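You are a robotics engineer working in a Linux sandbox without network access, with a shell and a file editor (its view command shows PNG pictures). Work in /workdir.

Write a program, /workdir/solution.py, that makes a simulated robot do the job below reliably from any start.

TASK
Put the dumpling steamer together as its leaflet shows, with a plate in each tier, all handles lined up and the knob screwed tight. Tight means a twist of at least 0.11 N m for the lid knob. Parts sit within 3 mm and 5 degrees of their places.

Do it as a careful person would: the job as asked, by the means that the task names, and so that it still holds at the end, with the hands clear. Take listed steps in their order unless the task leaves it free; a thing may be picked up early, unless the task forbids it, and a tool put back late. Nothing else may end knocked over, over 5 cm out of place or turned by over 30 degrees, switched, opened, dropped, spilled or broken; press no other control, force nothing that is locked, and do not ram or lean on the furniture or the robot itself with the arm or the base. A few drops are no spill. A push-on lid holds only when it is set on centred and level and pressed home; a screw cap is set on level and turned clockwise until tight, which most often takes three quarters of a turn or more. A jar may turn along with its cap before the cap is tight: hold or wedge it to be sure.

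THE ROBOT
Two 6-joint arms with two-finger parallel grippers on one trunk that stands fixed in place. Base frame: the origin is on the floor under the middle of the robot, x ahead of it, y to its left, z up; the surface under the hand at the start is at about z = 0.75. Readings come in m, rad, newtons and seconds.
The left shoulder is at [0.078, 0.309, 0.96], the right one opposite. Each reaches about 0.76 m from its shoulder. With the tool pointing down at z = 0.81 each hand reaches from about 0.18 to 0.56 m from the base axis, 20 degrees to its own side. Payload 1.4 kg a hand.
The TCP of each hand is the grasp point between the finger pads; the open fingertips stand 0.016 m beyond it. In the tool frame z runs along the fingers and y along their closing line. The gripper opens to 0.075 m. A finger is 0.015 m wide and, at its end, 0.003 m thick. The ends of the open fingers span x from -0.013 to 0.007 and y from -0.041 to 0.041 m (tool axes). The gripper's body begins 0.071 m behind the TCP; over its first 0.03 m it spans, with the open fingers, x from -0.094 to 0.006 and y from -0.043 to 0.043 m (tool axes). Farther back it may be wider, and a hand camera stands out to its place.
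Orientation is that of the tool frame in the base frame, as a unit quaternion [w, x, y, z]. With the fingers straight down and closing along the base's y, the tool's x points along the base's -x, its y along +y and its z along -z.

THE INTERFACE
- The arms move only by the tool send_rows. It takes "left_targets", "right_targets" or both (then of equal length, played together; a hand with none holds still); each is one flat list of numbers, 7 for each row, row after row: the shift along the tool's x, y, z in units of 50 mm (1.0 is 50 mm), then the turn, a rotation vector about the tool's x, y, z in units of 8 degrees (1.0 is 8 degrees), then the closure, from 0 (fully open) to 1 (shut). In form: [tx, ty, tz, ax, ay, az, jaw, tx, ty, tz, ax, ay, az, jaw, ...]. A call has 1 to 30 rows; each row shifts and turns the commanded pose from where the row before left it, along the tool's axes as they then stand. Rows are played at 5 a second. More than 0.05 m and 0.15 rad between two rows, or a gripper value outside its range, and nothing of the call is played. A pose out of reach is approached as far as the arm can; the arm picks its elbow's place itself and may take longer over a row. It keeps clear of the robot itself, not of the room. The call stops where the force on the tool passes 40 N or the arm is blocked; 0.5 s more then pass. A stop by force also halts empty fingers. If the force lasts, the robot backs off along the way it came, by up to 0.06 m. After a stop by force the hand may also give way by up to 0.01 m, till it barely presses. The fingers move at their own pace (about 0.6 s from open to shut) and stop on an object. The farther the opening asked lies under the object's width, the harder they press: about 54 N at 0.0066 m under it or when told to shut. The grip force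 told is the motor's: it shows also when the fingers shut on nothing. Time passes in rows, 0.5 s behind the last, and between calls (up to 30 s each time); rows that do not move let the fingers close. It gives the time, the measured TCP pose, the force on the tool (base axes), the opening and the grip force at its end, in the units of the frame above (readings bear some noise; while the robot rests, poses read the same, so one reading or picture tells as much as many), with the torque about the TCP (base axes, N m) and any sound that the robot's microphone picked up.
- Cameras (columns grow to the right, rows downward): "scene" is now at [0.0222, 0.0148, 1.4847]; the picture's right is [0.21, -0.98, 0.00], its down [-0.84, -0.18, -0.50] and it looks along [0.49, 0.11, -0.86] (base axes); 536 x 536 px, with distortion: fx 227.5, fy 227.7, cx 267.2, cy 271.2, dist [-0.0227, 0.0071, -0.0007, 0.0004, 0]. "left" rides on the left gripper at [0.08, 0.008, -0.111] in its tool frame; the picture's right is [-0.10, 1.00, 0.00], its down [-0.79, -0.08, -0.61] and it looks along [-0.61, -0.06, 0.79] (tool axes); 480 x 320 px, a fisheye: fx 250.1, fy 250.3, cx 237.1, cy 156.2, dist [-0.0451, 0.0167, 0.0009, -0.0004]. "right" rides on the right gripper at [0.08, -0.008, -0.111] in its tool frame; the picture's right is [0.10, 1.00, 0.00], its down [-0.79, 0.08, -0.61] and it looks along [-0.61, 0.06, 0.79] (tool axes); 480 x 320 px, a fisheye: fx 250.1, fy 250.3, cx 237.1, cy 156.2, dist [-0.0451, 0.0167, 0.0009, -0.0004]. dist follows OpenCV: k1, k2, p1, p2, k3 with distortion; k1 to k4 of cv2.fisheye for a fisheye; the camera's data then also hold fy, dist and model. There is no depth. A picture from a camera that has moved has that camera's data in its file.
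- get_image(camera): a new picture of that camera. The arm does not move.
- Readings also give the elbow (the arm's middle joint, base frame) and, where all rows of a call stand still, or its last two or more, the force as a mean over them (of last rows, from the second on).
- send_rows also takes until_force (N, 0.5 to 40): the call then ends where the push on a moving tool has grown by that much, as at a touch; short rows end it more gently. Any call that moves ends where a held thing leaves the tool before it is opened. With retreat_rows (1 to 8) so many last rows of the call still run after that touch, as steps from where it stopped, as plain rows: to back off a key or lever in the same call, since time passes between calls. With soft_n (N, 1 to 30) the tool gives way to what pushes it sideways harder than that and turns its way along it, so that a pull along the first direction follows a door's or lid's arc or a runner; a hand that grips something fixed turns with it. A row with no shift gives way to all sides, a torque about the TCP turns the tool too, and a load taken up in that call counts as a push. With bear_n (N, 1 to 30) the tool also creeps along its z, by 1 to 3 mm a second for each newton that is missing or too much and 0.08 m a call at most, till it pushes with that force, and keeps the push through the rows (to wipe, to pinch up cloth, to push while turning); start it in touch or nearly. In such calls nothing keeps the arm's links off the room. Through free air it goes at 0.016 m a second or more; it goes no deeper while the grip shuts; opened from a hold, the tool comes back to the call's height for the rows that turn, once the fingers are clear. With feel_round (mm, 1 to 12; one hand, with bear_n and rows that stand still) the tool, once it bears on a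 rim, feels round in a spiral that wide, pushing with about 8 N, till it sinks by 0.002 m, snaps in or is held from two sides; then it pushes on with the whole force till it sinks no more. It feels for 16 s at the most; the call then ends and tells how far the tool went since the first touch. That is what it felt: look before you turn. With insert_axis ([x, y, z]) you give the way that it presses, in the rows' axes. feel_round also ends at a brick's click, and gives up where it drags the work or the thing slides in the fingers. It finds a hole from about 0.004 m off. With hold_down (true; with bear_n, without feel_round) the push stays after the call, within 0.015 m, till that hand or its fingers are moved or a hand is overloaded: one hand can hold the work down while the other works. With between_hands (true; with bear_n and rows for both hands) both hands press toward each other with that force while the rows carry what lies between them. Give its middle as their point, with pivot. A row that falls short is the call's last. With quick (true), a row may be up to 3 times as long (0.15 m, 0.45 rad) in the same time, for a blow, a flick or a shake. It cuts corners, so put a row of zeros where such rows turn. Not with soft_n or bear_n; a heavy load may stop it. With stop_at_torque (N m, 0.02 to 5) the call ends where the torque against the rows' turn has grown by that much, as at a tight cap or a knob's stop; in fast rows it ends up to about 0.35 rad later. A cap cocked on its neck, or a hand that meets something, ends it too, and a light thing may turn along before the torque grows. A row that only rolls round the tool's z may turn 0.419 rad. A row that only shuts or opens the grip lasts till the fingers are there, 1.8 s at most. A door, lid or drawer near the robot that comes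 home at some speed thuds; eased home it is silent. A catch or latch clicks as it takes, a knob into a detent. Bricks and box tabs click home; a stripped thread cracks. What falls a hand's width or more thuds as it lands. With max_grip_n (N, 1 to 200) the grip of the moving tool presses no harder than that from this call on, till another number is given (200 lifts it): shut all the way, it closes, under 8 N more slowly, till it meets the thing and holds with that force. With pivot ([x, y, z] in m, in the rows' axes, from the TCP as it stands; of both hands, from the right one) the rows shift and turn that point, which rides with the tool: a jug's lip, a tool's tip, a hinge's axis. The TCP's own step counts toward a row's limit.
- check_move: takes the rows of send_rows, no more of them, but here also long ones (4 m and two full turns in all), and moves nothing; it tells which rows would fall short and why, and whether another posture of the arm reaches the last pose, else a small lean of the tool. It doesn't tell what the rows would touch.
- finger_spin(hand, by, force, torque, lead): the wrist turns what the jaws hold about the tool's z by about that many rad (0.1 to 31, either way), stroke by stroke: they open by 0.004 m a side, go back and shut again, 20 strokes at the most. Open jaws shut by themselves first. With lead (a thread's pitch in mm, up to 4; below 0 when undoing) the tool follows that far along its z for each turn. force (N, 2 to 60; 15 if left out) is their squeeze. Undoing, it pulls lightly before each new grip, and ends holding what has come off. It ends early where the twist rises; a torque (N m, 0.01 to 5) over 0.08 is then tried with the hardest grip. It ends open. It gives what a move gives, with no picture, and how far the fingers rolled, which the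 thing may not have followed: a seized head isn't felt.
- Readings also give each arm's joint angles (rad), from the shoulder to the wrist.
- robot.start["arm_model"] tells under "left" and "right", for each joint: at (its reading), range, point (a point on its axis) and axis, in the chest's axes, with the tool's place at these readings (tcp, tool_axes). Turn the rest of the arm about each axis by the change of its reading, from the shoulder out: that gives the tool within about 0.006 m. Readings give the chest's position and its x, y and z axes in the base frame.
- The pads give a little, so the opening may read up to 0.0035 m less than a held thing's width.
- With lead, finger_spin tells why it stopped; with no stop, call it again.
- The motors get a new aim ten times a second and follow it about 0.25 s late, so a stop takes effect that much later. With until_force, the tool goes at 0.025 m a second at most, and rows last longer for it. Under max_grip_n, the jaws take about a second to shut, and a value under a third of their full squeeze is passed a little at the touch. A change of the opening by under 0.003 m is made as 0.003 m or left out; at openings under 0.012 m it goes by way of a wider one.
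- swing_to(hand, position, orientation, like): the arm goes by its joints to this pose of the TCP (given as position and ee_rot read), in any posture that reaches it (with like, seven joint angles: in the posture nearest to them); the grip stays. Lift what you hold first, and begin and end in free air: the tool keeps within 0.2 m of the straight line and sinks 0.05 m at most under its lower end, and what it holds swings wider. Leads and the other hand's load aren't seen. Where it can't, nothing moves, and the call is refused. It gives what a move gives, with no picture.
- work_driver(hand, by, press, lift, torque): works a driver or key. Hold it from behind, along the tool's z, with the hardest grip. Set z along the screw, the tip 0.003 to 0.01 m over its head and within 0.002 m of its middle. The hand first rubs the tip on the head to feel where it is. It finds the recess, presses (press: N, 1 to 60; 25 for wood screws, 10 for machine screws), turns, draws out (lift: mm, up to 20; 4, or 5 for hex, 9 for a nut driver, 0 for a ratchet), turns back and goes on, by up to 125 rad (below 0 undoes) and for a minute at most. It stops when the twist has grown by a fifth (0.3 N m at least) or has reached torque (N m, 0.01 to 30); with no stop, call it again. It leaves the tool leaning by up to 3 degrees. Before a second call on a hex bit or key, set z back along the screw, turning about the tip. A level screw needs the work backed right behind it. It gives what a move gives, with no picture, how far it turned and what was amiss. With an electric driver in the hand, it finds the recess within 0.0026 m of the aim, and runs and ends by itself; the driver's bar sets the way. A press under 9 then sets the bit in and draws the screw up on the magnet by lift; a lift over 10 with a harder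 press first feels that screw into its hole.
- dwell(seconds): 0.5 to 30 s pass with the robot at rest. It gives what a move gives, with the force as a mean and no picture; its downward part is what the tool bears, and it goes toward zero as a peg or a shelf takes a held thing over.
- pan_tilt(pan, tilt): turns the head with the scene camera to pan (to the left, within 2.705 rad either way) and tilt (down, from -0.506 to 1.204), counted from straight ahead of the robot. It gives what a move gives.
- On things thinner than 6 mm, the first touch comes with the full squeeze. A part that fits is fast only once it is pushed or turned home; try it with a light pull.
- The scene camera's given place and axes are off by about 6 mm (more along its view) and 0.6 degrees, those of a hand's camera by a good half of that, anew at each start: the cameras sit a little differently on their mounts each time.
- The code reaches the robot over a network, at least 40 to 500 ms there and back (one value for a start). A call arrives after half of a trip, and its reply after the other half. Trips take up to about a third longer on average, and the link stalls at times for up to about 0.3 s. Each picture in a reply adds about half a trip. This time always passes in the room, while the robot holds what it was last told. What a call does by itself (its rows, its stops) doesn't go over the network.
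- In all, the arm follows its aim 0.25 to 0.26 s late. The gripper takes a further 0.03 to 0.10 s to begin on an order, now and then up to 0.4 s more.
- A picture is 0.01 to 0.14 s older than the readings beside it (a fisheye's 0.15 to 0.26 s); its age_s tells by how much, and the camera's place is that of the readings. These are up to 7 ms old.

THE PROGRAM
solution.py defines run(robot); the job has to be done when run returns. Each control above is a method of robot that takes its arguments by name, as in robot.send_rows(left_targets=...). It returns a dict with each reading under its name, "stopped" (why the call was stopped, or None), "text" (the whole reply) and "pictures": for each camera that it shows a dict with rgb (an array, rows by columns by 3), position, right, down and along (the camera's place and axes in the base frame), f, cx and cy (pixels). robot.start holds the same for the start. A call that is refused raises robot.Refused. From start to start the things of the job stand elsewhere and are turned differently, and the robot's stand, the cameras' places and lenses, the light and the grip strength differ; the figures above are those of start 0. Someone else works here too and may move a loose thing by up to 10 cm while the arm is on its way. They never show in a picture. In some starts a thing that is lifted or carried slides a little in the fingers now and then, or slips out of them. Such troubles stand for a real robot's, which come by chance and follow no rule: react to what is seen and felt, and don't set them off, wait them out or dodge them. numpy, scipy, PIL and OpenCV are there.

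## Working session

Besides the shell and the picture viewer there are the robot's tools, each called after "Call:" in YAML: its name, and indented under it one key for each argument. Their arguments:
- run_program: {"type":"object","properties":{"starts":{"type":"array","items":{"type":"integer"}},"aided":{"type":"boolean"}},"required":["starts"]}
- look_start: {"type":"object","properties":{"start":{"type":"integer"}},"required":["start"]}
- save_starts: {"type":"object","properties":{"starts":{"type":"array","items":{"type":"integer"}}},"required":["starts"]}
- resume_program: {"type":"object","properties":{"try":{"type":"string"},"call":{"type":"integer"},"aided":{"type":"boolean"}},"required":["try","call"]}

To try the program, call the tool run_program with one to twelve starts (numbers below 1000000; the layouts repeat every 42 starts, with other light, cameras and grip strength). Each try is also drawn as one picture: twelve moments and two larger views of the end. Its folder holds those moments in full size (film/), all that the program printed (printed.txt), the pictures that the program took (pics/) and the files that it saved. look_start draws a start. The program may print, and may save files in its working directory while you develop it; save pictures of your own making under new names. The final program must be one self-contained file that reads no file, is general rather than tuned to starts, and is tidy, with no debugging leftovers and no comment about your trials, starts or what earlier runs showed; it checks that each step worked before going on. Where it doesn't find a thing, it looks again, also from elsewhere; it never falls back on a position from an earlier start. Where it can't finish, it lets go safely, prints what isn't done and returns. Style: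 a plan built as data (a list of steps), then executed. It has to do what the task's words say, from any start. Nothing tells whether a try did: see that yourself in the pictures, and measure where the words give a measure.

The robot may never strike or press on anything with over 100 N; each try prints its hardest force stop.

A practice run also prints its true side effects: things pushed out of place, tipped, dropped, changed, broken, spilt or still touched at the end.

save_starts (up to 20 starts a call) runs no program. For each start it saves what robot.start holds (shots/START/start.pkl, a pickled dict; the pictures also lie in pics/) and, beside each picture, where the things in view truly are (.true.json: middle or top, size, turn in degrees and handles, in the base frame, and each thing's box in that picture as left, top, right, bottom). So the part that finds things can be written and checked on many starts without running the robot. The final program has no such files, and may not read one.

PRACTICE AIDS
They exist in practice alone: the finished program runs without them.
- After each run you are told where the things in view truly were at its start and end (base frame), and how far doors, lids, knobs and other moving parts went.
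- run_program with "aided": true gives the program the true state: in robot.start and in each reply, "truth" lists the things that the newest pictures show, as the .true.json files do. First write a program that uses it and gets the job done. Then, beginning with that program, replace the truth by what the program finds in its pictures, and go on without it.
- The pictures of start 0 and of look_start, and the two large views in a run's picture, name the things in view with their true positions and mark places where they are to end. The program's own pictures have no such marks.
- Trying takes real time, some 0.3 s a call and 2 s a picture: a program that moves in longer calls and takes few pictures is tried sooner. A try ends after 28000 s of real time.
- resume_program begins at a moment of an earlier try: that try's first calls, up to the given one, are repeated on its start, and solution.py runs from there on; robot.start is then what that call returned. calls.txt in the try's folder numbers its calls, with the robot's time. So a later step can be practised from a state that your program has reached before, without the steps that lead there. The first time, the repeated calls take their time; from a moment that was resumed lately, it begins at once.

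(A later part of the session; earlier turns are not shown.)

```bash
cd /workdir && cat src/l_knob.py src/m_run.py
```

```text
    # ------------------------------------------------------------ the knob

    def study_knob(self, knob):
        """Looks aslant at the loose knob, in doubt from several sides, to tell how it rests. Returns whether it is there."""
        def suits(gaze):
            before_table = (knob.middle + .04 * gaze)[0] > min(.2, knob.middle[0] - .01)
            return before_table and -.87 < gaze[2] < -.45 and all(gaze @ other < .85 for other in gazes)

        gazes, scores, frames = [], [], []
        while len(gazes) < 3 and (hand := self.go_to_look(knob.middle, .19, [knob], suits)):
            gazes.append(unit(knob.middle - (hand.T @ hand.mount)[:3, 3]))
            for kept, found in zip((scores, frames), zip(*knob_poses(hand.view(), knob, self.others(knob)))):
                kept.append(found)
            totals = np.maximum(scores, 0).sum(0)
            best = totals.argmax()
            rival = max(total for total, T in zip(totals, frames[0]) if T[:3, 2] @ frames[0][best][:3, 2] < .75)
            if totals[best] > rival + .22 or (len(gazes) > 1 and totals[best] < FOUND['knob']):
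                break
        if not gazes or np.max(scores, 0)[best] < FOUND['knob'] + .05:
            self.forget(knob)
            return False
        knob.T = frames[np.argmax(scores, 0)[best]][best]
        return True

    def tippings(self, knob, stack, lean, after, places):
        """(cost, way) for changing the knob's lean and setting it down; the cost includes the moves that must follow."""
        frames, costs = tipping_grips(lean, lean - after)
        ways = []
        for cost, spot in places:
            goals = np.array([resting('knob', spot[:3, 3], yaw, [0, after, 0]) for yaw in np.arange(0, 360, 30) * DEG])
            for turn in all_round(np.eye(4), 18 if lean == ON_HEAD else 1):
                for way in transfer(knob, goals @ inverse(turn), False, self.others(knob), self.failed, (turn @ frames, costs)):
                    ways.append((way.cost + cost + 1.5, way, spot))
        totals = []
        for cost, way, spot in sorted(ways, key=lambda way: way[0])[:30]:
            lies = after >= ON_SIDE
            T = resting('knob', spot[:3, 3], np.arctan2(way.goal[1, 2], way.goal[0, 2]), [0, lies * ON_SIDE, 0])
            then = ([cost for cost, _ in knob.if_at(T, self.tippings, stack, ON_SIDE, 0, [(0, spot)])] if lies
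                    else [way.cost for way in knob.if_at(T, self.to_stack, stack)])
            totals.append((cost + min(then, default=8), way))
        return totals

    def rightings(self, knob, stack):
        """(cost, way) for the next move of a knob that is not upright: from its head onto its side, from there up or aside."""
        lean = min((ON_SIDE, ON_RIM, ON_HEAD), key=lambda lean: abs(lean - tilt_of(knob.T)))
        afters = [max(lean - 83 * DEG, 0)] + [lean] * (lean < ON_HEAD)
        places = self.free_places(knob, stack)[:10]
        return [way for after in afters for way in self.tippings(knob, stack, lean, after, places)]

    def lay_out_knob(self):
        """Finds the knob. It is moved aside now if the finished stack would be in the way of the hands."""
        finished = self.stack_before('knob')
        for _ in range(4 if self.failures < 3 else 0):
            knob, = self.find('knob')
            upright = tilt_of(knob.T) < ON_SIDE / 2
            if apart(knob.T, finished[0].T) > .22 or (upright and any(way.cost < 3.5 for way in self.to_stack(knob, finished))):
                return
            ways = self.relays(knob, finished) if upright else self.rightings(knob, finished)
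            if not ways:
                return
            way = min(ways, key=lambda way: way[0])[1]
            self.set_down(self.pick(way), way.goal)

    def mount_knob(self):
        """Sets the knob on the lid's stud, so that it sinks to the start of the thread."""
        hand, goal = self.fetch(self.find('knob'))
        knob, lid, seat = hand.load, self.stack[-1], SEAT['knob']

        def at(up, aside=(0, 0, 0)):
            return level(lid.p + UP * (RISE['lid', 'knob'] + up) + aside, yaw_of(goal)) @ hand.grip

        self.travel(hand, at(seat + .03))
        self.look(hand, self.stack, reach=9 * DEG)
        for aside in [np.zeros(3), *ring(1.5 * MM, 0, 4)]:
            for _ in range(5):
                hand.reach(at(seat + 5 * MM, aside), .8 * MM, 2)
                self.look(hand, [lid])
                if apart(hand.T, at(0, aside)) < .8 * MM:
                    break
            hand.move([at(-3 * MM, aside)], step=1.5 * MM, until_force=25)
            self.look(hand, [lid])
            if knob.p[2] - lid.p[2] < RISE['lid', 'knob'] + seat / 2:
                break
            hand.move([at(seat + 4 * MM, aside)], **SLOW, onward=True)
        else:
            raise Trouble('the knob does not go onto the stud')
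        hand.move([at(0)], **SLOW, onward=True)
        self.release(hand)
        knob.T = self.place_for('knob')
        self.loose.remove(knob)
        self.stack.append(knob)

    def plan_stroke(self):
        """Grips on the knob, one after another, along the longest clockwise turn that the left arm has room for."""
        knob, balls, options = self.stack[-1], self.hands['right'].balls, []
        for tilt in np.array([10, 15, 20, 25, 30]) * DEG:
            grips = np.array([middle_grip('knob', yaw, tilt) for yaw in np.arange(90 * DEG, -151 * DEG, -STRIDE)])
            frames = shifted(grips, knob.p)
            cost = strain('left', frames) + np.where(clearance('left', frames, OPEN, [], balls=balls) < .025, np.inf, 0)
            for count in range(5, 14):
                for k in range(len(grips) - count + 1):
                    reach = np.ptp(joints('left', frames[k:k + count])[:, :5], axis=0).sum()
                    options.append((cost[k:k + count].max() + reach / 2 - count / 3, grips[k:k + count]))
        cost, grips = min(options, key=lambda option: option[0])
        if not np.isfinite(cost):
            raise Trouble('the left arm has no room to turn the knob')
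        return grips

    def read_knob(self, hand, reach=5 * DEG):
        """Looks at lid and knob. Returns how high the knob stands on the lid."""
        lid, knob = self.stack[-2:]
        knob.T = level([*lid.p[:2], knob.p[2]])
        view = self.look(hand, [lid, knob], reach=reach)
        refine([view], [([lid], FIXED), ([knob], spread_of(0, 3, 0, 0))], (2, 1.5, 1, 1))
        if quality(support(view, [knob])[0]) < FOUND['knob']:
            raise Trouble('the knob is not on the lid')
        hand.trust(view)
        return knob.p[2] - lid.p[2]

    def stroke(self, hand, frames, slowly):
        """Grips the knob and turns it along these frames. Returns the angle, and whether the twist has ended it."""
        self.grip_knob(hand, frames[0])
        start = hand.read
        try:
            hand.move(shifted(frames[1:], UP * -2 * MM), turn=(2.1 if slowly else 5.1) * DEG, onward=True,
                      stop_at_torque=TWIST * (1 + self.failures / 5))
        except Trouble:
            if 'torque' not in hand.readings['stopped']:
                raise
        angle, stopped = gap(start, hand.read)[1], bool(hand.readings['stopped'])
        hand.set_jaws(OPENING['knob'])
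        return angle, stopped

    def approach_knob(self, grips):
        """Brings the open left hand down round the knob on the lid, and turns it to the middle one of these grips."""
        hand, knob = self.hands['left'], self.stack[-1]
        hand.set_jaws(OPENING['knob'])
        self.travel(hand, back_off(shifted(grips[-1], knob.p), .045))
        self.read_knob(hand, 9 * DEG)
        hand.reach(back_off(shifted(grips[-1], knob.p), .025), 2 * MM)
        for part_way in (grips[-1:], grips[len(grips) // 2:][::-1]):
            self.read_knob(hand)
            hand.move(shifted(part_way, knob.p), step=4 * MM, until_force=20)
        self.read_knob(hand)
        return hand

    def grip_knob(self, hand, T):
        hand.reach(T, 1 * MM, 2)
        hand.set_jaws(0, SQUEEZE['knob'])
        if abs(hand.width - WIDTH['knob']) > 3 * MM:
            raise Trouble('the left hand has missed the knob')

    def leave_knob(self, hand):
        hand.move([back_off(hand.T, .012), back_off(hand.T, .05)], step=.008)
        self.park(hand)

    def screw_knob(self):
        """The right hand holds the lid by its handle, and the left one turns the knob till the twist stops it twice."""
        self.inspect()
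        self.hold(self.handled[-2])
        grips = self.plan_stroke()
        hand, knob = self.approach_knob(grips), self.stack[-1]
        at, was_stopped = len(grips) // 2, False
        for _ in range(int(2 * THREAD / (STRIDE * (len(grips) - 1))) + 4):
            hand.move(shifted(grips[at::-1], knob.p))
            height = self.read_knob(hand)
            slowly = was_stopped or self.screwed + STRIDE * len(grips) > .95 * THREAD
            angle, stopped = self.stroke(hand, shifted(grips, knob.p), slowly)
            self.screwed += angle
            if stopped and was_stopped and angle < 5 * DEG:
                break
            at, was_stopped = min(int(angle / STRIDE), len(grips) - 1), stopped
        else:
            raise Trouble('the knob does not get tight')
        if self.screwed < .9 * THREAD and height > RISE['lid', 'knob'] - 3.5 * MM:
            raise Trouble('the knob jams before it is down')
        self.leave_knob(hand)
        self.unhold()

    def straighten(self):
        """Lines up all handles and then, by the knob, centres the parts over the pot."""
        self.line_up()
        grips = self.plan_stroke()
        grip = grips[len(grips) // 2]
        self.park(self.hands['right'])
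        hand = self.approach_knob(grip[None])
        self.grip_knob(hand, shifted(grip, self.stack[-1].p))
        self.centre(hand, PLAY * len(self.handled[1:]))
        hand.set_jaws(OPENING['knob'])
        self.leave_knob(hand)
        if self.askew(3.5 * DEG):
            raise Trouble('the handles have turned')
    # ------------------------------------------------------------ the steps before and after

    def prepare(self):
        """Sets up the cameras: those on the hands by the fingers, that in the head by what the hands see from near."""
        self.robot.pan_tilt(**HEAD)
        for hand in self.hands.values():
            hand.set_jaws(OPEN)
            self.park(hand)
            hand.calibrate()
        self.loose = []
        pots = self.find('pot')
        parts = [part for part in self.loose if part.kind != 'knob']
        seen = {}
        for side, part in (('right', min(parts, key=lambda part: part.p[1])), ('left', max(parts, key=lambda part: part.p[1])),
                           ('left', pots[0])):
            hand, near = self.hands[side], Part(part.kind, level([*part.p[:2], TABLE], yaw_of(part.T)) if part in pots else part.T)
            self.travel(hand, lookout(side, apply(part.T, UP * (part.shape.height + .07))))
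            view = hand.view()
            flat = part.kind == 'pot'
            if locate(view, [near], spread_of(20, 0 if flat else 3, 0 if flat else 3, 8), (), 11 * DEG, () if flat else LEANS) > SURE[part.kind]:
                hand.trust(view)
                seen[part] = near.T
        if pots[0] not in seen:
            raise Trouble('the pot is not found from near')
        given = self.scene.T @ inverse(self.head_bias)
        self.scene.sigma = spread_of(8, 8, 1.5, 1.5)
        groups = [([part], spread_of(3, 0 if part in pots else 3, 0 if part in pots else 3, 3) if part in seen else spread_of(40, 3, 2.5, 8))
                  for part in parts]
        refine([self.scene], groups, (2, 2, 1.5, 1.5, 1, 1, 1), (), [given] + [seen.get(part, level([*part.p[:2], TABLE + BOARD / 2], yaw_of(part.T))) for part in parts])
        self.head_bias = inverse(given) @ self.scene.T
        self.stack, self.loose = pots, [part for part in parts if part not in pots]

    def put_away(self, hand):
        """Sets a hand's load down on the nearest free spot that it can reach."""
        part = hand.load
        hand.move([shifted(hand.T, UP * .03)], step=.008)
        turn = rotvec(part.T[:3, :3]) * (tilt_of(part.T) > 20 * DEG)
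        costs, goals = zip(*[(cost, resting(part.kind, spot[:3, 3], yaw, turn))
                             for cost, spot in self.free_places(part, self.stack) for yaw in np.arange(0, 360, 30) * DEG])
        frames = place_frames(part.kind, np.array(goals), hand.grip, False)
        costs = costs + strain(hand.side, frames).max(-1)
        for k in np.argsort(costs)[:np.isfinite(costs).sum()]:
            if has_room(hand.side, part.kind, goals[k], frames[k], self.others(part), 10 * MM):
                return self.set_down(hand, goals[k])
        raise Trouble(f'there is no room to set the {part.kind} down')

    def recover(self):
        """Frees the hands after something went wrong; a part that is still held is set down."""
        for hand in self.hands.values():
            if hand.bumped:
                hand.retrace()
            if hand.load:
                self.put_away(hand)
            elif span(hand.T, PARK[hand.side]) > .08:
                hand.set_jaws(hand.opening or min(hand.width + .02, OPEN))
                hand.move([hand.T @ frame(UP * -.04)], step=.01)

    def withdraw(self):
        self.recover()
        for hand in self.hands.values():
            self.park(hand)


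def lookout(side, p):
    """An easy tool frame at a point, for a look at what lies below."""
    frames = np.array([tool(p, yaw, tilt) for yaw in np.arange(-90, 91, 10) * DEG for tilt in np.arange(10, 46, 5) * DEG])
    return frames[np.argmin(strain(side, frames) - joint_room(side, frames) + frames[:, 2, 2])]


PLAN = [('set up the cameras and find the pot', Job.prepare),
        ('knob within reach', Job.lay_out_knob),
        ('first tier on the pot', Job.add, 'tier'),
        ('line up its handles', Job.line_up),
        ('plate in the first tier', Job.add, 'plate'),
        ('second tier', Job.add, 'tier'),
        ('line up its handles', Job.line_up),
        ('plate in the second tier', Job.add, 'plate'),
        ('third tier', Job.add, 'tier'),
        ('line up its handles', Job.line_up),
        ('plate in the third tier', Job.add, 'plate'),
        ('lid', Job.add, 'lid'),
        ('line up its handles', Job.line_up),
        ('knob on the stud', Job.mount_knob),
        ('screw the knob tight', Job.screw_knob),
        ('straighten the stack', Job.straighten),
        ('hands clear', Job.withdraw)]


def attempt(job, name, step, *arguments):
    """Carries out one step of the plan, trying again after trouble. Returns whether it is done."""
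    for job.failures in range(5):
        try:
            if job.failures:
                job.recover()
            step(job, *arguments)
            return True
        except (Trouble, job.robot.Refused) as trouble:
            print(f'{name}: {trouble}')
    return False


def run(robot):
    job = Job(robot)
    for done, step in enumerate(PLAN):
        if not attempt(job, *step):
            print('Not done:', '; '.join(name for name, *_ in PLAN[done:]))
            attempt(job, 'hands clear', Job.withdraw)
            return
```

```bash
cd /workdir && cat src/h_job.py src/i_carry.py src/k_handles.py
```

```text
# ---------------------------------------------------------------- the job

KIT = ['pot'] + ['tier', 'plate'] * 3 + ['lid', 'knob']
RISE = {('pot', 'tier'): 60 * MM, ('tier', 'tier'): 42 * MM, ('tier', 'plate'): 13 * MM,
        ('tier', 'lid'): 42 * MM, ('lid', 'knob'): 36 * MM}
PLAY = 1.75 * MM          # how far a tier or the lid can shift each way in the rim below it
THREAD = 4 * 2 * np.pi    # how far the knob turns on its stud
STRIDE = 10 * DEG         # between the grips along a stroke
TWIST = .25               # N m at which the knob is left; it counts as tight from 0.11
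PARK = {'left': tool((.17, .55, 1.02), 60 * DEG, 10 * DEG), 'right': tool((.24, -.33, 1.), 0, 0)}
HEAD = dict(pan=.33, tilt=.95)
LEANS = ring(6 * DEG, 0, 6)


def all_round(T, count):
    return [T @ level((0, 0, 0), k * 2 * np.pi / count) for k in range(count)]


def turns_of(kind, T):
    """The frames that are as good as T for this kind of part."""
    return all_round(T, 2 if SHAPES[kind].handle_z else 24)


class Job:
    def __init__(self, robot):
        self.robot, readings = robot, dict(robot.start)
        self.hands = {side: Hand(robot, side, readings) for side in SIGN}
        self.loose, self.stack = [], []
        self.head_bias = np.eye(4)
        self.scene = None
        self.on_table = []
        self.ghosts = []
        self.failed = []
        self.failures = 0
        self.screwed = 0.

    def others(self, *parts):
        return [part for part in self.stack + self.loose if part not in parts]

    def other_hand(self, hand):
        return self.hands['left' if hand.side == 'right' else 'right']

    @property
    def handled(self):
        """The parts of the stack that have handles, from the pot up."""
        return [part for part in self.stack if part.shape.handle_z]

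    def on_stack(self, part):
        return any(apart(part.T, pot.T) < .06 for pot in self.stack[:1])

    def place_for(self, kind, stack=None):
        """The frame that the next part takes on the stack."""
        below = [part for part in stack or self.stack if part.kind != 'plate'][-1]
        return level(below.p + UP * RISE[below.kind, kind], yaw_of(self.stack[0].T))

    def stack_before(self, kind):
        """The stack as it will be when the last part of this kind is due."""
        stack = list(self.stack)
        for next_kind in KIT[len(stack):len(KIT) - 1 - KIT[::-1].index(kind)]:
            stack.append(Part(next_kind, self.place_for(next_kind, stack)))
        return stack

    # ------------------------------------------------------------ moving and looking

    def free_way(self, hand, goal, balls=None):
        load = apply(inverse(hand.grip), hand.load.shape.surface) if hand.load else None

        def room_at(frames):
            return clearance(hand.side, frames, hand.width, self.others(hand.load), load, balls=balls)

        return route(hand.side, hand.T, goal, room_at, .03) or route(hand.side, hand.T, goal, room_at, .015)

    def travel(self, hand, goal):
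        other = self.other_hand(hand)
        for _ in range(3):
            way = self.free_way(hand, goal, other.balls if span(other.T, PARK[other.side]) > .08 else None)
            if not way:
                raise Trouble(f'the {hand.side} hand has no free way')
            hand.move(way, step=.025 if hand.load else .035)
            distance, angle = gap(hand.T, goal)
            if distance < .02 and angle < 8 * DEG:
                return
        raise Trouble(f'the {hand.side} hand does not get there')

    def park(self, hand):
        if gap(hand.T, PARK[hand.side])[0] > .03:
            self.travel(hand, PARK[hand.side])

    def go_to_look(self, p, distance, parts=(), suits=lambda gaze: True):
        """Brings a hand's camera where it sees a point, or the parts there, from about this far and along a gaze that suits.

        Returns that hand, or None if there is no such place."""
        poses = list(itertools.product((1, 1.25, 1.6), (0, -.4, .4), np.arange(0, 360, 20) * DEG, np.arange(0, 46, 15) * DEG))
        frames = np.array([tool(p, yaw, tilt) @ frame(MOUNT['left'][:3, 3] * [-1, 0, -1] + far * distance * unit([.36, aside, -.93]))
                           for far, aside, yaw, tilt in poses])
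        costs = np.array([2 * far + abs(aside) for far, aside, _, _ in poses])
        options = [(cost, hand, T) for side, hand in self.hands.items()
                   for cost, T in zip(costs + strain(side, frames) - joint_room(side, frames), frames) if np.isfinite(cost)]
        for _, hand, T in sorted(options, key=lambda option: option[0]):
            eye = (T @ hand.mount)[:3, 3]
            if (suits(unit(p - eye)) and clearance(hand.side, T[None], OPEN, self.others())[0] > .025
                    and (np.linspace(eye, p, 30) > TRUNK)[:, [0, 2]].any(1).all()
                    and not hidden(p + ring(.02, 0, 6), eye, self.others(*parts)).any() and self.free_way(hand, T)):
                self.park(self.other_hand(hand))
                if hand.opening != OPEN:
                    hand.set_jaws(OPEN)
                self.travel(hand, T)
                return hand
        return None

    def look(self, hand, parts, sigma=FIXED, reach=5 * DEG, leans=()):
        """Finds parts with a hand's camera and corrects what is believed of them and of the hand."""
        view, before, other = hand.view(), [part.T for part in parts], self.other_hand(hand)
        if apart(other.T, parts[0].T) < .12:
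            view.blank_all(other.T, (*finger_pieces(other.width), BODY), 4)
        around = [part for part in self.others(hand.load, *parts) if apart(part.T, view.T) < .35]
        if locate(view, parts, sigma, around, reach, leans) < FOUND[parts[-1].kind]:
            for part, T in zip(parts, before):
                part.T = T
            raise Trouble(f'the {hand.side} camera does not find the {parts[-1].kind}')
        hand.trust(view)
        return view

    def is_hidden(self, parts):
        """Whether other parts hide most of these from the head."""
        due, in_all = (support(self.scene, parts, around)[..., 1].sum() for around in (self.others(*parts), ()))
        return due < .5 * in_all

    def still_there(self, parts, sigma):
        """Whether the head sees these parts about where they are believed; it follows them if they have shifted."""
        seen = [Part(part.kind, part.T) for part in parts]
        if self.is_hidden(parts):
            return True
        if settle(self.scene, seen, sigma, self.others(*parts)) < .33:
            return False
        distance, angle = gap(seen[0].T, parts[0].T)
        if distance > 6 * MM or angle > 6 * DEG:
            for part, found in zip(parts, seen):
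                part.T = found.T
        return True

    def find_stack(self):
        """Looks for the whole stack anew, by its top."""
        top = self.handled[-1]
        fits = []
        for T in proposals(self.scene, top.kind, top.p[2], 9):
            T = min(turns_of(top.kind, T), key=lambda T: gap(T, top.T)[1])
            parts = [Part(part.kind, T @ inverse(top.T) @ part.T) for part in self.stack]
            if apart(T, top.T) < .16:
                fits.append((settle(self.scene, parts, spread_of(8, 0, 0, 8)), parts))
        score, parts = max(fits, key=lambda fit: fit[0], default=(0, []))
        if score > .33:
            self.stack = parts

    def forget(self, part):
        """Drops a part that is not where the head has seen it; the head is not believed there again."""
        self.loose.remove(part)
        self.ghosts.append(part)

    def is_ghost(self, part):
        return any(ghost.kind == part.kind and np.linalg.norm(ghost.middle - part.middle) < .02 for ghost in self.ghosts)

    def options(self, kind, known):
        """(quality, part) for where the head sees a missing part; the one whose turn it is may have landed on the stack."""
        fits = fresh(self.scene, kind, known)
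        if self.stack and kind == KIT[len(self.stack)]:
            fits += [fit for fit in candidates(self.scene, kind, known, self.place_for(kind)[2, 3] + 4 * MM) if self.on_stack(fit[1])]
        return sorted((fit for fit in fits if not self.is_ghost(fit[1])), key=lambda fit: -fit[0])

    def survey(self):
        """With the arms out of the way, finds from the head all parts that are not yet on the stack."""
        for hand in self.hands.values():
            self.park(hand)
        self.scene = View(self.robot.get_image(camera='scene')['pictures']['scene'])
        self.scene.T = self.scene.T @ self.head_bias
        for *middle, radius in np.vstack([hand.balls for hand in self.hands.values()]):
            self.scene.blank(middle + rounded_box(0, 1, 1) / MM * max(radius, .01), 2)
        Room.wall = wall_in(self.scene)
        if self.stack and not self.still_there(self.stack, spread_of(5, 0, 0, 4)):
            self.find_stack()
        kept = [part for part in self.loose if part.kind != 'knob' and self.still_there([part], spread_of(5, 2, 2, 5))]
        known = self.stack + kept
        missing = list((Counter(KIT[:-1]) - Counter(part.kind for part in known)).elements())
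        found = kept + best_set({kind: self.options(kind, known) for kind in set(missing)}, missing)
        self.on_table += [apply(part.T, ring(.06, 0, 8))[:, :2] for part in found if part not in kept]
        knobs = [part for part in self.loose if part.kind == 'knob']
        self.loose = found + self.find_knob(self.stack + found, knobs)

    def find_knob(self, around, known):
        if len(self.stack) == len(KIT):
            return []
        places = [knob for knob in knob_places(self.scene, around) if not self.is_ghost(knob)]
        for knob in known:
            places = [place for place in places if apart(place.T, knob.T) < .13]
            if (not places or any(np.linalg.norm(place.middle - knob.middle) < .03 for place in places)
                    or hidden(knob.middle + ring(.025, -.01, 6), self.scene.T[:3, 3], around).any()):
                return known
        return places[:1]

    def search(self, kind):
        """Looks for a part with the hands' cameras: first behind the stack, then all over the table."""
        self.ghosts = []
        spots = [np.array([x, y, TABLE]) for y in (.1, -.22, .45) for x in (.55, .3)]
        for pot in self.stack[:1]:
            spots = [pot.p + .16 * heading(angle) for angle in np.array([0, -50, 50]) * DEG] + spots
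        for hand in filter(None, (self.go_to_look(spot, .3) for spot in spots)):
            view, known = hand.view(), self.others()
            if kind == 'knob':
                fits = [max(knob_poses(view, knob, known), key=lambda fit: fit[0]) for knob in knob_places(view, known)[:3]]
                fits = [(score, Part(kind, T)) for score, T in fits]
            else:
                fits = fresh(view, kind, known)
            score, part = max(fits, key=lambda fit: fit[0], default=(0, None))
            if score > SURE[kind]:
                self.loose.append(part)
                self.on_table.append(part.p[None, :2])
                return

    # ------------------------------------------------------------ picking up and setting down

    def pick(self, way):
        hand, part, grip = self.hands[way.side], way.part, way.grip
        kind = part.kind
        sigma = spread_of(3, 3, 1 if kind == 'knob' else 3, 5)
        self.failed.append(part.T @ grip)
        self.park(self.other_hand(hand))
        hand.set_jaws(OPENING[kind])
        self.travel(hand, back_off(part.T @ grip, .055))
        expected = inverse(hand.T) @ part.T
        try:
            self.look(hand, [part], sigma, 10 * DEG, () if kind == 'knob' else LEANS)
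        except Trouble:
            self.forget(part)
            raise
        if (gap(expected, inverse(hand.T) @ part.T)[0] > .025 * (1 + self.failures)
                or not has_room(hand.side, kind, part.T, pick_frames(part.T, grip), self.others(part), 2 * MM)):
            raise Trouble(f'the {kind} does not lie as expected')
        hand.reach(back_off(part.T @ grip, .025), 3 * MM)
        self.look(hand, [part], sigma)
        hand.reach(back_off(part.T @ grip, .025), 2 * MM)
        hand.move([back_off(part.T @ grip, .012), part.T @ grip], **SLOW, until_force=20)
        for _ in range(3):
            self.look(hand, [part], sigma)
            if miss(hand.T, part.T @ grip) < 1.7 * MM:
                break
            hand.reach(part.T @ grip, 1.2 * MM)
        hand.take(part, SQUEEZE[kind])
        hand.move([shifted(hand.T, UP * .035)], step=.01)
        hand.view()
        self.failed.pop()
        return hand

    def release(self, hand):
        hand.let_go(OPENING[hand.load.kind])
        hand.move([back_off(hand.T, .012), back_off(hand.T, .04)], step=.008)

    def set_down(self, hand, goal):
        """Sets the load on the table or on a board; which of them it is shows at the touch."""
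        part = hand.load
        self.failed.append(goal @ hand.grip)
        self.travel(hand, shifted(goal @ hand.grip, UP * .03))
        hand.view()
        hand.reach(shifted(goal @ hand.grip, UP * .016), 2 * MM)
        for height in np.arange(6, -13, -3) * MM:
            hand.move([shifted(goal @ hand.grip, UP * height)], step=2.5 * MM, until_force=20, onward=True)
            if (hand.read - hand.aim)[2, 3] > 5 * MM:
                break
        hand.move([shifted(hand.true(hand.aim), (hand.read - hand.aim)[2, 3] * .7 * UP)], **SLOW, onward=True)
        part.T = shifted(goal, (part.p - goal[:3, 3]) * [1, 1, 0])
        self.release(hand)
        self.failed.pop()

    def free_places(self, part, stack):
        """(cost, frame) for spots where a part has room. Edges under it, a long way and this stack's shadow cost."""
        others, radius = self.others(part), part.shape.radius
        shade = cv2.GaussianBlur(np.log(from_above(self.scene, self.scene.grey, TABLE) + 20), (0, 0), 1.5)
        size = 2 * int((radius + .008 + .02 * (part.kind == 'knob')) / CELL) + 1
        rough = cv2.dilate(np.hypot(*np.gradient(shade)), cv2.getStructuringElement(cv2.MORPH_ELLIPSE, (size, size)))
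        border = cv2.convexHull(np.float32(np.vstack(self.on_table)))
        spots = np.dstack([GRID, np.full(rough.shape, TABLE + BOARD / 2)])[::4, ::4].reshape(-1, 3)
        cost = (np.clip(rough[::4, ::4].ravel() / .02 - 1, 0, 1.5) * (4 if part.kind == 'knob' else 1)
                + 2 * np.linalg.norm(spots - stack[0].p, axis=1) + 2 * hidden(spots, self.scene.T[:3, 3], stack)
                + sum(np.linalg.norm((spots - T[:3, 3])[:, :2], axis=1) < .08 for T in self.failed))
        cost[[cv2.pointPolygonTest(border, tuple(p[:2]), True) < min(.03, radius) for p in spots]] = np.inf
        for other in others:
            footprint = apply(inverse(other.T), spots) * [1, 1, 0] + UP * (other.shape.handle_z or 1 * MM)
            room = other.shape.distance(footprint) - radius
            cost[room < .02 + .02 * bool(part.shape.handle_z)] = np.inf
            cost += (part.kind == 'knob') * np.maximum(.12 - room, 0) * (25 if other is stack[0] else 5)
        places = []
        while np.isfinite(cost.min()):
            best = cost.argmin()
            places.append((cost[best], level(spots[best])))
            cost[np.linalg.norm(spots - spots[best], axis=1) < .05] = np.inf
        return places

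    def to_stack(self, part, stack, sides=SIGN):
        """The easiest way to carry a part onto this stack with one grip."""
        others = stack + [other for other in self.loose if other is not part]
        return transfer(part, turns_of(part.kind, self.place_for(part.kind, stack)), True, others, self.failed, sides=sides)

    def relays(self, part, stack):
        """(cost, way) for carrying a part to spots from which another grip can take it onto this stack."""
        return [(way.cost + then.cost + cost + 1.5, way) for cost, spot in self.free_places(part, stack)[:20]
                for way in transfer(part, all_round(spot, 12), False, self.others(part), self.failed)
                for then in part.if_at(way.goal, self.to_stack, stack)]

    def plan_transfer(self, parts):
        """The best next move that brings one of these parts to the stack. A part that would be hard to get later goes first."""
        def can_start(way):
            return self.free_way(self.hands[way.side], back_off(way.part.T @ way.grip, .055))

        kind = parts[0].kind
        if kind == 'knob' and tilt_of(parts[0].T) > ON_SIDE / 2:
            ways = self.rightings(parts[0], self.stack)
        else:
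            ways = [(way.cost, way) for part in parts for side in SIGN
                    for way in self.to_stack(part, self.stack, [side]) if can_start(way)]
            if min([cost for cost, _ in ways], default=np.inf) > 3.5:
                ways += [way for part in parts for way in self.relays(part, self.stack)]
        later = {part: min([way.cost for way in self.to_stack(part, self.stack_before(kind))] + [4]) for part in parts}
        for _, way in sorted(ways, key=lambda way: way[0] - .9 * later[way[1].part]):
            if can_start(way):
                return way
        raise Trouble(f'no {kind} is within reach')

    def find(self, kind):
        """The loose parts of a kind; one that has landed on the stack comes before all others."""
        for look in [self.survey] * 3 + [lambda: self.search(kind)]:
            look()
            parts = [part for part in self.loose if part.kind == kind]
            if parts and (kind != 'knob' or self.study_knob(parts[0])):
                return [part for part in parts if self.on_stack(part)] or parts
        raise Trouble(f'no {kind} is found')

    def fetch(self, parts):
        """Picks up one of these parts with a grip that suits its place. Returns the hand and that place."""
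        for _ in range(6):
            way = self.plan_transfer(parts)
            hand = self.pick(way)
            if way.final:
                return hand, way.goal
            self.set_down(hand, way.goal)
            parts = self.find(way.part.kind)
        raise Trouble(f'the {way.part.kind} cannot be brought to the stack')
    # ------------------------------------------------------------ lining up the handles

    def read_stack(self, hand, reach=5 * DEG):
        """Looks at the stack from its side and finds how each of its parts is shifted and turned."""
        view = self.look(hand, self.stack, reach=reach)
        for part in self.handled:
            part.T = best_turn(view, part, [other for other in self.handled if other is not part])
        groups = [([part], spread_of(1.5, .3, .2, 5) if k else spread_of(0, 0, 0, 3)) for k, part in enumerate(self.handled)]
        refine([view], groups, (2, 1.5, 1, 1, 1))
        hand.trust(view)
        for part in self.handled:
            part.T = level(part.p, yaw_of(part.T))
        return view

    def inspect(self):
        hand, top = self.hands['right'], self.handled[-1]
        self.park(self.hands['left'])
        hand.set_jaws(OPEN)
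        frames = np.array([tool(top.p + heading(out) * .17 + UP * .06, out + np.pi, 45 * DEG)
                           for out in right_side(self.stack[0]) - np.arange(0, 31, 10) * DEG])
        self.travel(hand, frames[strain(hand.side, frames).argmin()])
        self.read_stack(hand, 9 * DEG)

    def twist_of(self, part, other):
        return wrap(yaw_of(part.T) - yaw_of(other.T), np.pi)

    def hold(self, part):
        """Takes a part's handle in the right hand. With the top tier's handle it also takes the lid's."""
        hand = self.hands['right']
        self.travel(hand, handle_grip(part, .05))
        self.read_stack(hand)
        hand.reach(handle_grip(part, .028), 2 * MM)
        hand.move([handle_grip(part, .012), handle_grip(part)], **SLOW, until_force=20)
        for _ in range(3):
            self.read_stack(hand, 0)
            if miss(hand.T, handle_grip(part)) < 1.3 * MM:
                break
            hand.reach(handle_grip(part), 1 * MM)
        hand.set_jaws(0, 20)
        if abs(hand.width - 35 * MM) > 4 * MM:
            raise Trouble(f'the right hand has missed the handle of the {part.kind}')
        return hand

    def unhold(self):
        hand = self.hands['right']
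        hand.set_jaws(OPEN)
        hand.move([hand.T @ frame(UP * -.05)], step=.01)

    def askew(self, limit):
        """Looks at the stack. Returns (part, other) for handles that are turned against others by over the limit."""
        self.inspect()
        pot, *_, below, top = self.stack[:1] + self.handled
        pairs = [(top, below, 5 * DEG)] * (top.kind == 'lid') + [(part, pot, limit) for part in self.handled[1:]]
        return [(part, other) for part, other, limit in pairs if abs(self.twist_of(part, other)) > limit]

    def line_up(self):
        for _ in range(6):
            wrong = self.askew(2 * DEG)
            if not wrong:
                return
            part, other = wrong[0]
            twist = self.twist_of(part, other)
            hand = self.hold(part)
            goal = turned(hand.T, UP * -twist, part.p)
            hand.move([goal], step=2 * MM, turn=1.5 * DEG, until_force=30)
            hand.reach(goal, 1 * MM, 1)
            for riding in self.handled[self.handled.index(part):]:
                riding.T = turned(riding.T, UP * -twist, riding.p)
            self.unhold()
        raise Trouble('the handles do not line up')
```

```bash
cd /workdir && cat src/f_hand.py src/g_plan.py src/b_shapes.py
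```

```text
# ---------------------------------------------------------------- a hand and its camera

MOUNT = {'right': frame([.0804, -.0079, -.1106], rot([-.53357, -.48381, 1.41545]))}
MOUNT['left'] = np.diag([1., -1, 1, 1]) @ MOUNT['right'] @ np.diag([-1., 1, 1, 1])
FOUND = {'pot': .25, 'tier': .25, 'plate': .25, 'lid': .25, 'knob': .25}
SURE = {'pot': .4, 'tier': .45, 'plate': .45, 'lid': .45, 'knob': .45}
FRICTION = np.array([2.5, 6, 4.5, 4, 3.5, 3]) * 1e-3    # how far each joint stays behind its order (rad)
SLOW = dict(step=4 * MM, turn=1.5 * DEG)


class Trouble(Exception):
    """Something did not work out; the step may be tried again."""


class Hand:
    """An arm with its gripper and camera. Its true tool frame T is the reading, corrected by the nearest looks."""

    def __init__(self, robot, side, readings):
        self.robot, self.side, self.readings = robot, side, readings
        self.mount, self.errors = MOUNT[side], []
        self.aim, self.lag, self.opening = self.read, np.zeros(6), OPEN
        self.load = self.grip = None
        self.trail, self.bumped = [self.read], False

    def reading(self, name):
        return self.readings[f'{self.side}_{name}']

    @property
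    def read(self):
        return frame(self.reading('position'), Rotation.from_quat(np.roll(self.reading('ee_rot'), -1)).as_matrix())

    @property
    def T(self):
        return self.true(self.read)

    @property
    def width(self):
        return self.reading('gripper_width')

    @property
    def balls(self):
        own = hand_balls(round(self.width / MM))
        arm = np.vstack([forearm(self.side, self.T), along_arm(self.side, self.T, np.linspace(0, 1, 5), 0)])
        return np.vstack([np.c_[apply(self.T, own[:, :3]), own[:, 3]], np.c_[arm, [ARM_RADIUS] * len(arm)]])

    def swing(self, read):
        return rot(UP * -SIGN[self.side] * joints(self.side, read)[0])

    def error_at(self, read):
        """The shift and the turn from a reading to the true tool frame."""
        if not self.errors:
            return np.zeros((2, 3))
        weights = [(span(read, T) + 1e-4) ** -4 for T, _ in self.errors]
        return np.average([error for _, error in self.errors], 0, weights) @ self.swing(read).T

    def true(self, read):
        shift, turn = self.error_at(read)
        return frame(read[:3, 3] + shift, rot(turn) @ read[:3, :3])

    def as_read(self, T):
        read = T
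        for _ in range(3):
            shift, turn = self.error_at(read)
            read = frame(T[:3, 3] - shift, rot(-turn) @ T[:3, :3])
        return read

    def carry_load(self):
        if self.load:
            self.load.T = self.T @ inverse(self.grip)

    def play(self, steps, **options):
        """Sends steps (frames, each relative to the one before) as rows."""
        rows = [[*D[:3, 3] / .05, *rotvec(D[:3, :3]) / (8 * DEG), 1 - self.opening / OPEN] for D in steps]
        for k in range(0, len(rows), 30):
            self.readings.update(self.robot.send_rows(**{self.side + '_targets': np.ravel(rows[k:k + 30]).tolist()}, **options))
            if self.load and self.width < WIDTH[self.load.kind] / 3:
                self.load = None
            self.carry_load()
            if 'leant on' in self.readings['text'] and not self.bumped:
                self.bumped = True
                raise Trouble(f'the {self.side} arm touches something')
            if self.readings['stopped']:
                self.aim, self.lag = self.read, np.zeros(6)
                raise Trouble(f'the {self.side} hand {self.readings["stopped"]}')

    def move(self, way, step=.035, turn=6 * DEG, onward=False, **options):
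        """Takes the tool through these frames. With `onward` it goes on from its last aim, as it must when in touch."""
        frames = sweep([self.aim if onward else self.read, *map(self.as_read, way)], step, turn)
        angles, orders = joints(self.side, frames), []
        for T, q, change in zip(frames, angles, np.diff(angles, axis=0, prepend=angles[:1])):
            self.lag = np.clip(self.lag + 4 * change, -FRICTION, FRICTION)
            orders.append(T @ inverse(tool_at(self.side, q)) @ tool_at(self.side, q + self.lag))
        self.trail, self.aim = frames, frames[-1]
        self.play([inverse(A) @ B for A, B in zip(orders, orders[1:])] + [np.eye(4)], **options)

    def reach(self, goal, within, tries=4):
        """Brings the tool to a frame nearby, in free air, making up for what the soft joints leave out."""
        for _ in range(tries):
            distance, angle = gap(self.T, goal)
            if miss(self.T, goal) < within and angle < 1.5 * DEG:
                break
            short = .3 * (self.T - goal)[:3, 3] * (distance < 5 * MM)
            self.move([shifted(goal, short)], step=.012, turn=4 * DEG)

    def creep(self, p):
        """Shifts the tool sideways to a point, against whatever it drags along."""
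        for _ in range(4):
            lack = (p - self.T[:3, 3]) * [1, 1, 0]
            if np.linalg.norm(lack) > .6 * MM:
                self.move([shifted(self.true(self.aim), lack)], step=3 * MM, onward=True)

    def retrace(self):
        """Goes back the way it came, after the arm has touched something."""
        reached = np.argmin([span(self.read, T) for T in self.trail])
        self.move([self.true(T) for T in self.trail[reached::-1]])
        self.bumped = False

    def set_jaws(self, opening, force=200):
        self.opening = opening
        self.play([np.eye(4)], max_grip_n=force)

    def take(self, part, force):
        self.set_jaws(0, force)
        if self.width < WIDTH[part.kind] / 3:
            raise Trouble(f'the {self.side} hand has missed the {part.kind}')
        self.load, self.grip = part, inverse(part.T) @ self.T

    def let_go(self, opening):
        self.load = self.grip = None
        self.set_jaws(opening)

    def picture(self):
        return View(self.robot.get_image(camera=self.side)['pictures'][self.side])

    def calibrate(self):
        """Finds how the camera sits on the hand, from the open fingers in its picture."""
        view, fingers = self.picture(), [Part('fingers', np.eye(4))]
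        view.T, view.sigma = self.mount, spread_of(4, 4, .4, .4)
        refine([view], [(fingers, FIXED)], (10, 8, 6, 4, 3, 2, 1.5, 1, 1))
        self.mount = view.T
        return quality(support(view, fingers)[0]) > .3

    def view(self):
        """A new picture with the hand and its load left out. It also finds how the load now sits in the fingers."""
        view = self.picture()
        view.T = self.T @ self.mount
        view.blank_all(self.T, (*finger_pieces(self.width), BODY, RACK), 2)
        if self.load:
            self.find_load(view)
            view.blank_all(self.load.T, self.load.shape.pieces, 2)
        view.pivot, view.sigma = inverse(self.mount)[:3, 3], spread_of(7, 5, 2, 2)
        return view

    def find_load(self, view):
        camera = view.T
        view.sigma = spread_of(.1, .1, 1, 1)
        for reach, leans in ((0, ()), (7 * DEG, ring(10 * DEG, 0, 6))):
            self.carry_load()
            score = locate(view, [self.load], spread_of(2, 2, 3, 3), (), reach, leans)
            grip, view.T = inverse(self.load.T) @ view.T @ inverse(self.mount), camera
            if score > SURE[self.load.kind]:
                break
        if score < FOUND[self.load.kind]:
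            raise Trouble(f'the {self.load.kind} is not in the {self.side} hand')
        self.grip = grip
        self.carry_load()

    def trust(self, view):
        """Takes a fitted view's camera as the truth about where the hand is."""
        read, true = self.read, view.T @ inverse(self.mount)
        error = np.array([(true - read)[:3, 3], rotvec(true[:3, :3] @ read[:3, :3].T)]) @ self.swing(read)
        self.errors = [known for known in self.errors if span(known[0], read) > .08] + [(read, error)]
        self.carry_load()


# ---------------------------------------------------------------- choosing grips

SEAT = {'tier': 10 * MM, 'lid': 10 * MM, 'plate': 39 * MM, 'knob': 8 * MM}    # how deep each part sinks into its place
LEAN = {'tier': 6 * DEG, 'lid': 6 * DEG, 'plate': 9 * DEG, 'knob': 0}         # how it leans while it is brought in
DIP = {'tier': 5 * MM, 'lid': 5 * MM, 'plate': 8 * MM}                        # how deep its low edge goes in first
WIDTH = {'tier': 3 * MM, 'lid': 5 * MM, 'plate': 14.5 * MM, 'knob': 31 * MM}  # between the fingers
OPENING = {'tier': 22 * MM, 'lid': 26 * MM, 'plate': 40 * MM, 'knob': 54 * MM}
SQUEEZE = {'tier': 200, 'lid': 200, 'plate': 200, 'knob': 25}
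TIP_HEIGHT = {'tier': 31 * MM, 'lid': 34 * MM, 'plate': 8 * MM, 'knob': 11.5 * MM}
FINGERTIPS = np.array([(-4, 0, 16.5), (6, 0, 16.5)]) * MM


def middle_grip(kind, yaw, tilt):
    """A tool frame in the part's frame, with the pads at its axis."""
    T = tool((0, 0, 0), yaw, tilt)
    pad = apply(T, np.array([-1.5, 0, 9]) * MM)
    return frame((-pad[0], -pad[1], TIP_HEIGHT[kind] - apply(T, FINGERTIPS)[:, 2].min()), T[:3, :3])


@lru_cache
def grips(kind):
    """Tool frames in the part's frame, and a cost for each. A tier is held by its wall, the others by their middle."""
    frames, costs = [], []
    for yaw, tilt in itertools.product(np.arange(0, 360, 10) * DEG, np.arange(0, 46, 5) * DEG):
        for side in (1, -1) if kind == 'tier' else (0,):
            frames.append(shifted(middle_grip(kind, yaw, tilt), side * 70.5 * MM * heading(yaw + np.pi / 2)))
            costs.append(((tilt - 15 * DEG) / (25 * DEG)) ** 2)
    return np.array(frames), np.array(costs)


def tipping_grips(lean, by):
    """Tool frames in the frame of a knob that leans this far, from which the wrist can tip it back by an angle."""
    pad = np.array([-1.5, 0, 9]) * MM
    held = UP * (3.5 if lean == ON_HEAD else 18) * MM
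    tilts = np.arange(-38 * DEG, 51 * DEG - by, 5 * DEG)
    tools = [tool((0, 0, 0), yaw, tilt + more) for tilt in tilts for yaw, more in ((0, 0), (np.pi, by))]
    frames = [frame(held, rot([0, -lean, 0])) @ T @ frame(-pad) for T in tools]
    return np.array(frames), np.repeat(((tilts + by / 2 - 6 * DEG) / (15 * DEG)) ** 2, 2)


def right_side(part):
    """The heading from a part's axis to the handle that lies on the robot's right."""
    return wrap(yaw_of(part.T) + np.pi / 2, np.pi) - np.pi / 2


def handle_grip(part, back=0.):
    """The tool frame that takes a part's right handle by its ends, or that lies `back` behind that."""
    out = right_side(part)
    T = tool((0, 0, 0), out + np.pi, 70 * DEG)
    tips = part.p + heading(out) * 80 * MM + UP * (part.shape.handle_z - 7 * MM)
    return shifted(T, tips - apply(T, FINGERTIPS[1] + UP * back))


def back_off(T, height):
    """A tool frame raised by `height`, and drawn back half as far as its fingers lean."""
    return shifted(T, height * (UP - .5 * T[..., :3, 2] * [1, 1, 0]))


def strain(side, frames):
    """A cost for tool frames that grows toward the end of the arm's reach."""
    room = joint_room(side, frames)
    return np.where(room < .07, np.inf, (np.maximum(.35 - room, 0) / .18) ** 2)


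def low_side(kind, grip):
    """The level direction, in the part's frame, of the edge that enters first: at the fingers or toward the wrist."""
    return unit((grip[..., :3, 3] if kind == 'tier' else grip[..., :3, 0] - grip[..., :3, 2]) * [1, 1, 0])


def leaning(kind, grip, share=1.):
    """The part's frame, tipped about its entering edge, in its level frame."""
    low = low_side(kind, grip)
    R = rot(np.cross(UP, low) * LEAN[kind] * share)
    T = np.tile(np.eye(4), R.shape[:-2] + (1, 1))
    T[..., :3, :3], T[..., :3, 3] = R, .068 * (low - (R @ low[..., None])[..., 0])
    return T


@dataclass
class Transfer:
    side: str
    part: Part
    grip: np.ndarray
    goal: np.ndarray
    final: bool
    cost: float


def pick_frames(T, grip):
    at = T @ grip
    return np.stack([at, back_off(at, .012), back_off(at, .025), back_off(at, .055), shifted(at, UP * .03)], -3)


def place_frames(kind, T, grip, final):
    at = T @ grip
    entry = shifted(T @ leaning(kind, grip) @ grip, UP * (SEAT[kind] + .015)) if final else shifted(at, UP * .03)
    return np.stack([at, back_off(at, .012), back_off(at, .025), back_off(at, .05), entry], -3)


def has_room(side, kind, T, frames, others, margin):
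    """Whether the open hand fits at these frames, beside the part at T and the others."""
    part = Part(kind, T)
    floor = min(TABLE + BOARD, part.bottom) + min(4 * MM - margin, 0)
    return (clearance(side, frames, OPENING[kind], others, floor=floor).min() > margin
            and clearance(side, frames, OPENING[kind], [part], floor=0).min() > (5 * MM if kind == 'tier' else 0))


def transfer(part, goals, final, others, failed=(), choice=None, sides=SIGN):
    """The easiest way to carry a part to one of these frames with one grip, in a list that is empty if there is none.

    Grips like those that have failed cost more."""
    frames, costs = choice or grips(part.kind)
    goals, found = np.array(goals), []
    for side in sides:
        cost = costs + strain(side, pick_frames(part.T, frames)).max(-1)
        for T in failed:
            cost = cost + [1.5 * (span(T, part.T @ grip) < .05) for grip in frames]
        index = np.flatnonzero(np.isfinite(cost))
        if len(index):
            at_goal = place_frames(part.kind, goals[:, None], frames[index], final)
            total = cost[index] + strain(side, at_goal).max(-1)
            total += .1 * np.linalg.norm(at_goal[..., 0, :3, 1] - (part.T @ frames[index])[:, :3, 1], axis=-1)
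            found += [(total[g, i], side, index[i], g) for g, i in np.argwhere(np.isfinite(total))]
    fits = {}
    for cost, side, i, g in sorted(found)[:1500]:
        if (side, i) not in fits:
            fits[side, i] = has_room(side, part.kind, part.T, pick_frames(part.T, frames[i]), others, 5 * MM)
        at_goal = place_frames(part.kind, goals[g], frames[i], final)[:4]
        if fits[side, i] and has_room(side, part.kind, goals[g], at_goal, others, (5 if final else 15) * MM):
            return [Transfer(side, part, frames[i], goals[g], final, cost)]
    return []


# ---------------------------------------------------------------- the parts

@dataclass
class Shape:
    """A part about the middle of its underside: z is its axis, x runs through its handles."""
    radius: float
    height: float
    solid: list                                  # rings that it fills: inner and outer radius, from, to
    rings: list = field(default_factory=list)    # visible circles: radius, height, half thickness, weight
    walls: list = field(default_factory=list)    # tubes: radius, from, to
    discs: list = field(default_factory=list)    # flat rings: inner radius, outer radius, height
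    blacks: list = field(default_factory=list)   # convex black bodies, as points
    steels: list = field(default_factory=list)   # convex bright bodies that only hide others
    lines: list = field(default_factory=list)    # borders of black faces, as chains of points
    handle_z: float = 0.

    @cached_property
    def surface(self):
        points = [lathe([(outer, low), (outer, high)], 24 if outer > 20 else 8) for _, outer, low, high in self.solid]
        if self.handle_z:
            points += [rounded_box((side * 86, 0, self.handle_z / MM), (8, 18, 5), 0)[::26] for side in (1, -1)]
        return np.vstack(points)

    @cached_property
    def pieces(self):
        """Convex bodies that together cover the part."""
        bodies = self.blacks + self.steels
        for inner, outer, low, high in self.solid:
            corners = lathe(itertools.product((inner, outer), (low, high)), 24).reshape(4, 24, 3)
            bodies += [corners[:, [k - 1, k]].reshape(-1, 3) for k in range(24)] if inner else [corners[2:].reshape(-1, 3)]
        return bodies

    def distance(self, points):
        """How far points in the part's frame lie outside it; below zero they lie within."""
        x, y, z = np.moveaxis(points / MM, -1, 0)
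        r = np.hypot(x, y)
        boxes = [(np.maximum(inner - r, r - outer) if inner else r - outer, np.maximum(low - z, z - high))
                 for inner, outer, low, high in self.solid]
        if self.handle_z:
            boxes.append((np.abs(np.abs(x) - 83) - 11, np.abs(y) - 18, np.abs(z - self.handle_z / MM) - 5))
        return np.min([np.linalg.norm(np.maximum(box, 0), axis=0) + np.minimum(np.max(box, 0), 0) for box in boxes], 0) * MM


def handles(z):
    return dict(handle_z=z * MM,
                blacks=[rounded_box((side * 85.9, 0, z), (8.1, 17.7, 5), 3.4) for side in (1, -1)],
                steels=[rounded_box((side * 75.5, 0, z), (4.5, 12, 2.5), .3) for side in (1, -1)])


SHAPES = {
    'pot': Shape(72 * MM, 70 * MM, [(69, 72, 0, 70), (0, 72, 0, 3)],
                 rings=[(71, 69.6, .85, 1), (72, 1.8, 0, .4)],
                 walls=[(71, 0, 67)], discs=[(0, 70, 2)], **handles(55.1)),
    'tier': Shape(72 * MM, 52 * MM, [(69, 72, 10, 52), (61, 68, 0, 13)],
                  rings=[(71, 51.7, .85, 1), (61.8, 12.9, 0, .6), (69.2, 13.8, 0, .4), (71.8, 9.4, 0, .4), (61.8, 0, 0, .5)],
                  walls=[(71, 11, 49), (65, 1, 11)], discs=[(63, 71, 12)], **handles(39.4)),
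    'lid': Shape(72 * MM, 44 * MM, [(0, 72, 10, 17), (0, 68, 0, 10), (0, 62, 0, 23), (0, 48, 0, 28), (0, 30, 0, 32), (0, 3, 0, 44)],
                 rings=[(72, 11.9, 0, 1)],
                 walls=[(66.5, 1, 10)], discs=[(0, 71, 11), (0, 60, 18), (0, 45, 24), (0, 25, 29)], **handles(15.1)),
    'plate': Shape(67 * MM, 25 * MM, [(0, 67, 0, 3), (0, 8, 0, 25)],
                   rings=[(67, 2.6, 0, 1), (62.2, 2, 0, .5)], discs=[(0, 66, 1)],
                   blacks=[lathe([(8.1, 20.6), (8.1, 25.1)]), lathe([(6.8, 4), (6.8, 20.6)])]),
    'knob': Shape(16 * MM, 24 * MM, [(0, 16, 15, 24), (0, 11, 0, 15)],
                  blacks=[lathe([(15.4, 14.7), (15.4, 22.15), (14.2, 23.75)]), lathe([(10.75, .25), (10.75, 14.7)])]),
}

# The border of an open finger as its hand's camera sees it, in the tool's frame.
FINGER_BORDER = np.array([(-41, 38.2, -31), (-29.8, 38.3, -13.3), (-15.6, 37.3, 1.9), (-3.6, 37.4, 15.6),
                          (4.9, 37.9, 16.7), (6, 40.2, 16.9), (5.9, 45.2, -9.8), (6.2, 50, -22.8), (5.6, 60.9, -47)]) * MM
SHAPES['fingers'] = Shape(0, 0, [], lines=[FINGER_BORDER, FINGER_BORDER[::-1] * [1, -1, 1]])

# Sections of a finger from its tip back: z, x from, x to, thickness (mm).
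FINGER = [(16.5, -4, 6, 3), (2, -16, 6, 5.5), (-10, -27, 6, 8), (-23, -36, 6, 12.5), (-47, -52, 6, 24), (-71, -62, 6, 26)]
BODY = rounded_box((-44, 0, -86), (50, 45, 15), 0)
RACK = rounded_box((0, 0, -70), (6, 45, 10), 0)
WRIST = np.array([-44, 0, -166]) * MM
OPEN = 75 * MM


def finger_pieces(opening):
    for side in (1, -1):
        for piece in (FINGER[:3], FINGER[2:5], FINGER[4:]):
            yield np.array([(x, side * (opening / 2 / MM + y), z)
                            for z, x0, x1, thick in piece for x in (x0, x1) for y in (0, thick)]) * MM


@dataclass(eq=False)
class Part:
    kind: str
    T: np.ndarray

    @property
    def shape(self):
        return SHAPES[self.kind]

    @property
    def p(self):
        return self.T[:3, 3]

    @property
    def middle(self):
        return apply(self.T, UP * .75 * self.shape.height)

    @property
    def bottom(self):
        return apply(self.T, self.shape.surface)[:, 2].min()

    def if_at(self, T, planner, *arguments):
        """What a planner would find for this part if it lay at T."""
        before, self.T = self.T, T
        found = planner(self, *arguments)
        self.T = before
        return found


ON_SIDE, ON_RIM, ON_HEAD = 71 * DEG, 97 * DEG, np.pi    # how far the knob's axis leans when it does not stand upright


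def resting(kind, p, yaw, turn):
    """The frame of a part that is tipped by `turn`, then swung by `yaw`, and rests at p."""
    part = Part(kind, level(p, yaw) @ frame(R=rot(turn)))
    return shifted(part.T, p - np.array([*part.middle[:2], part.bottom]))
```

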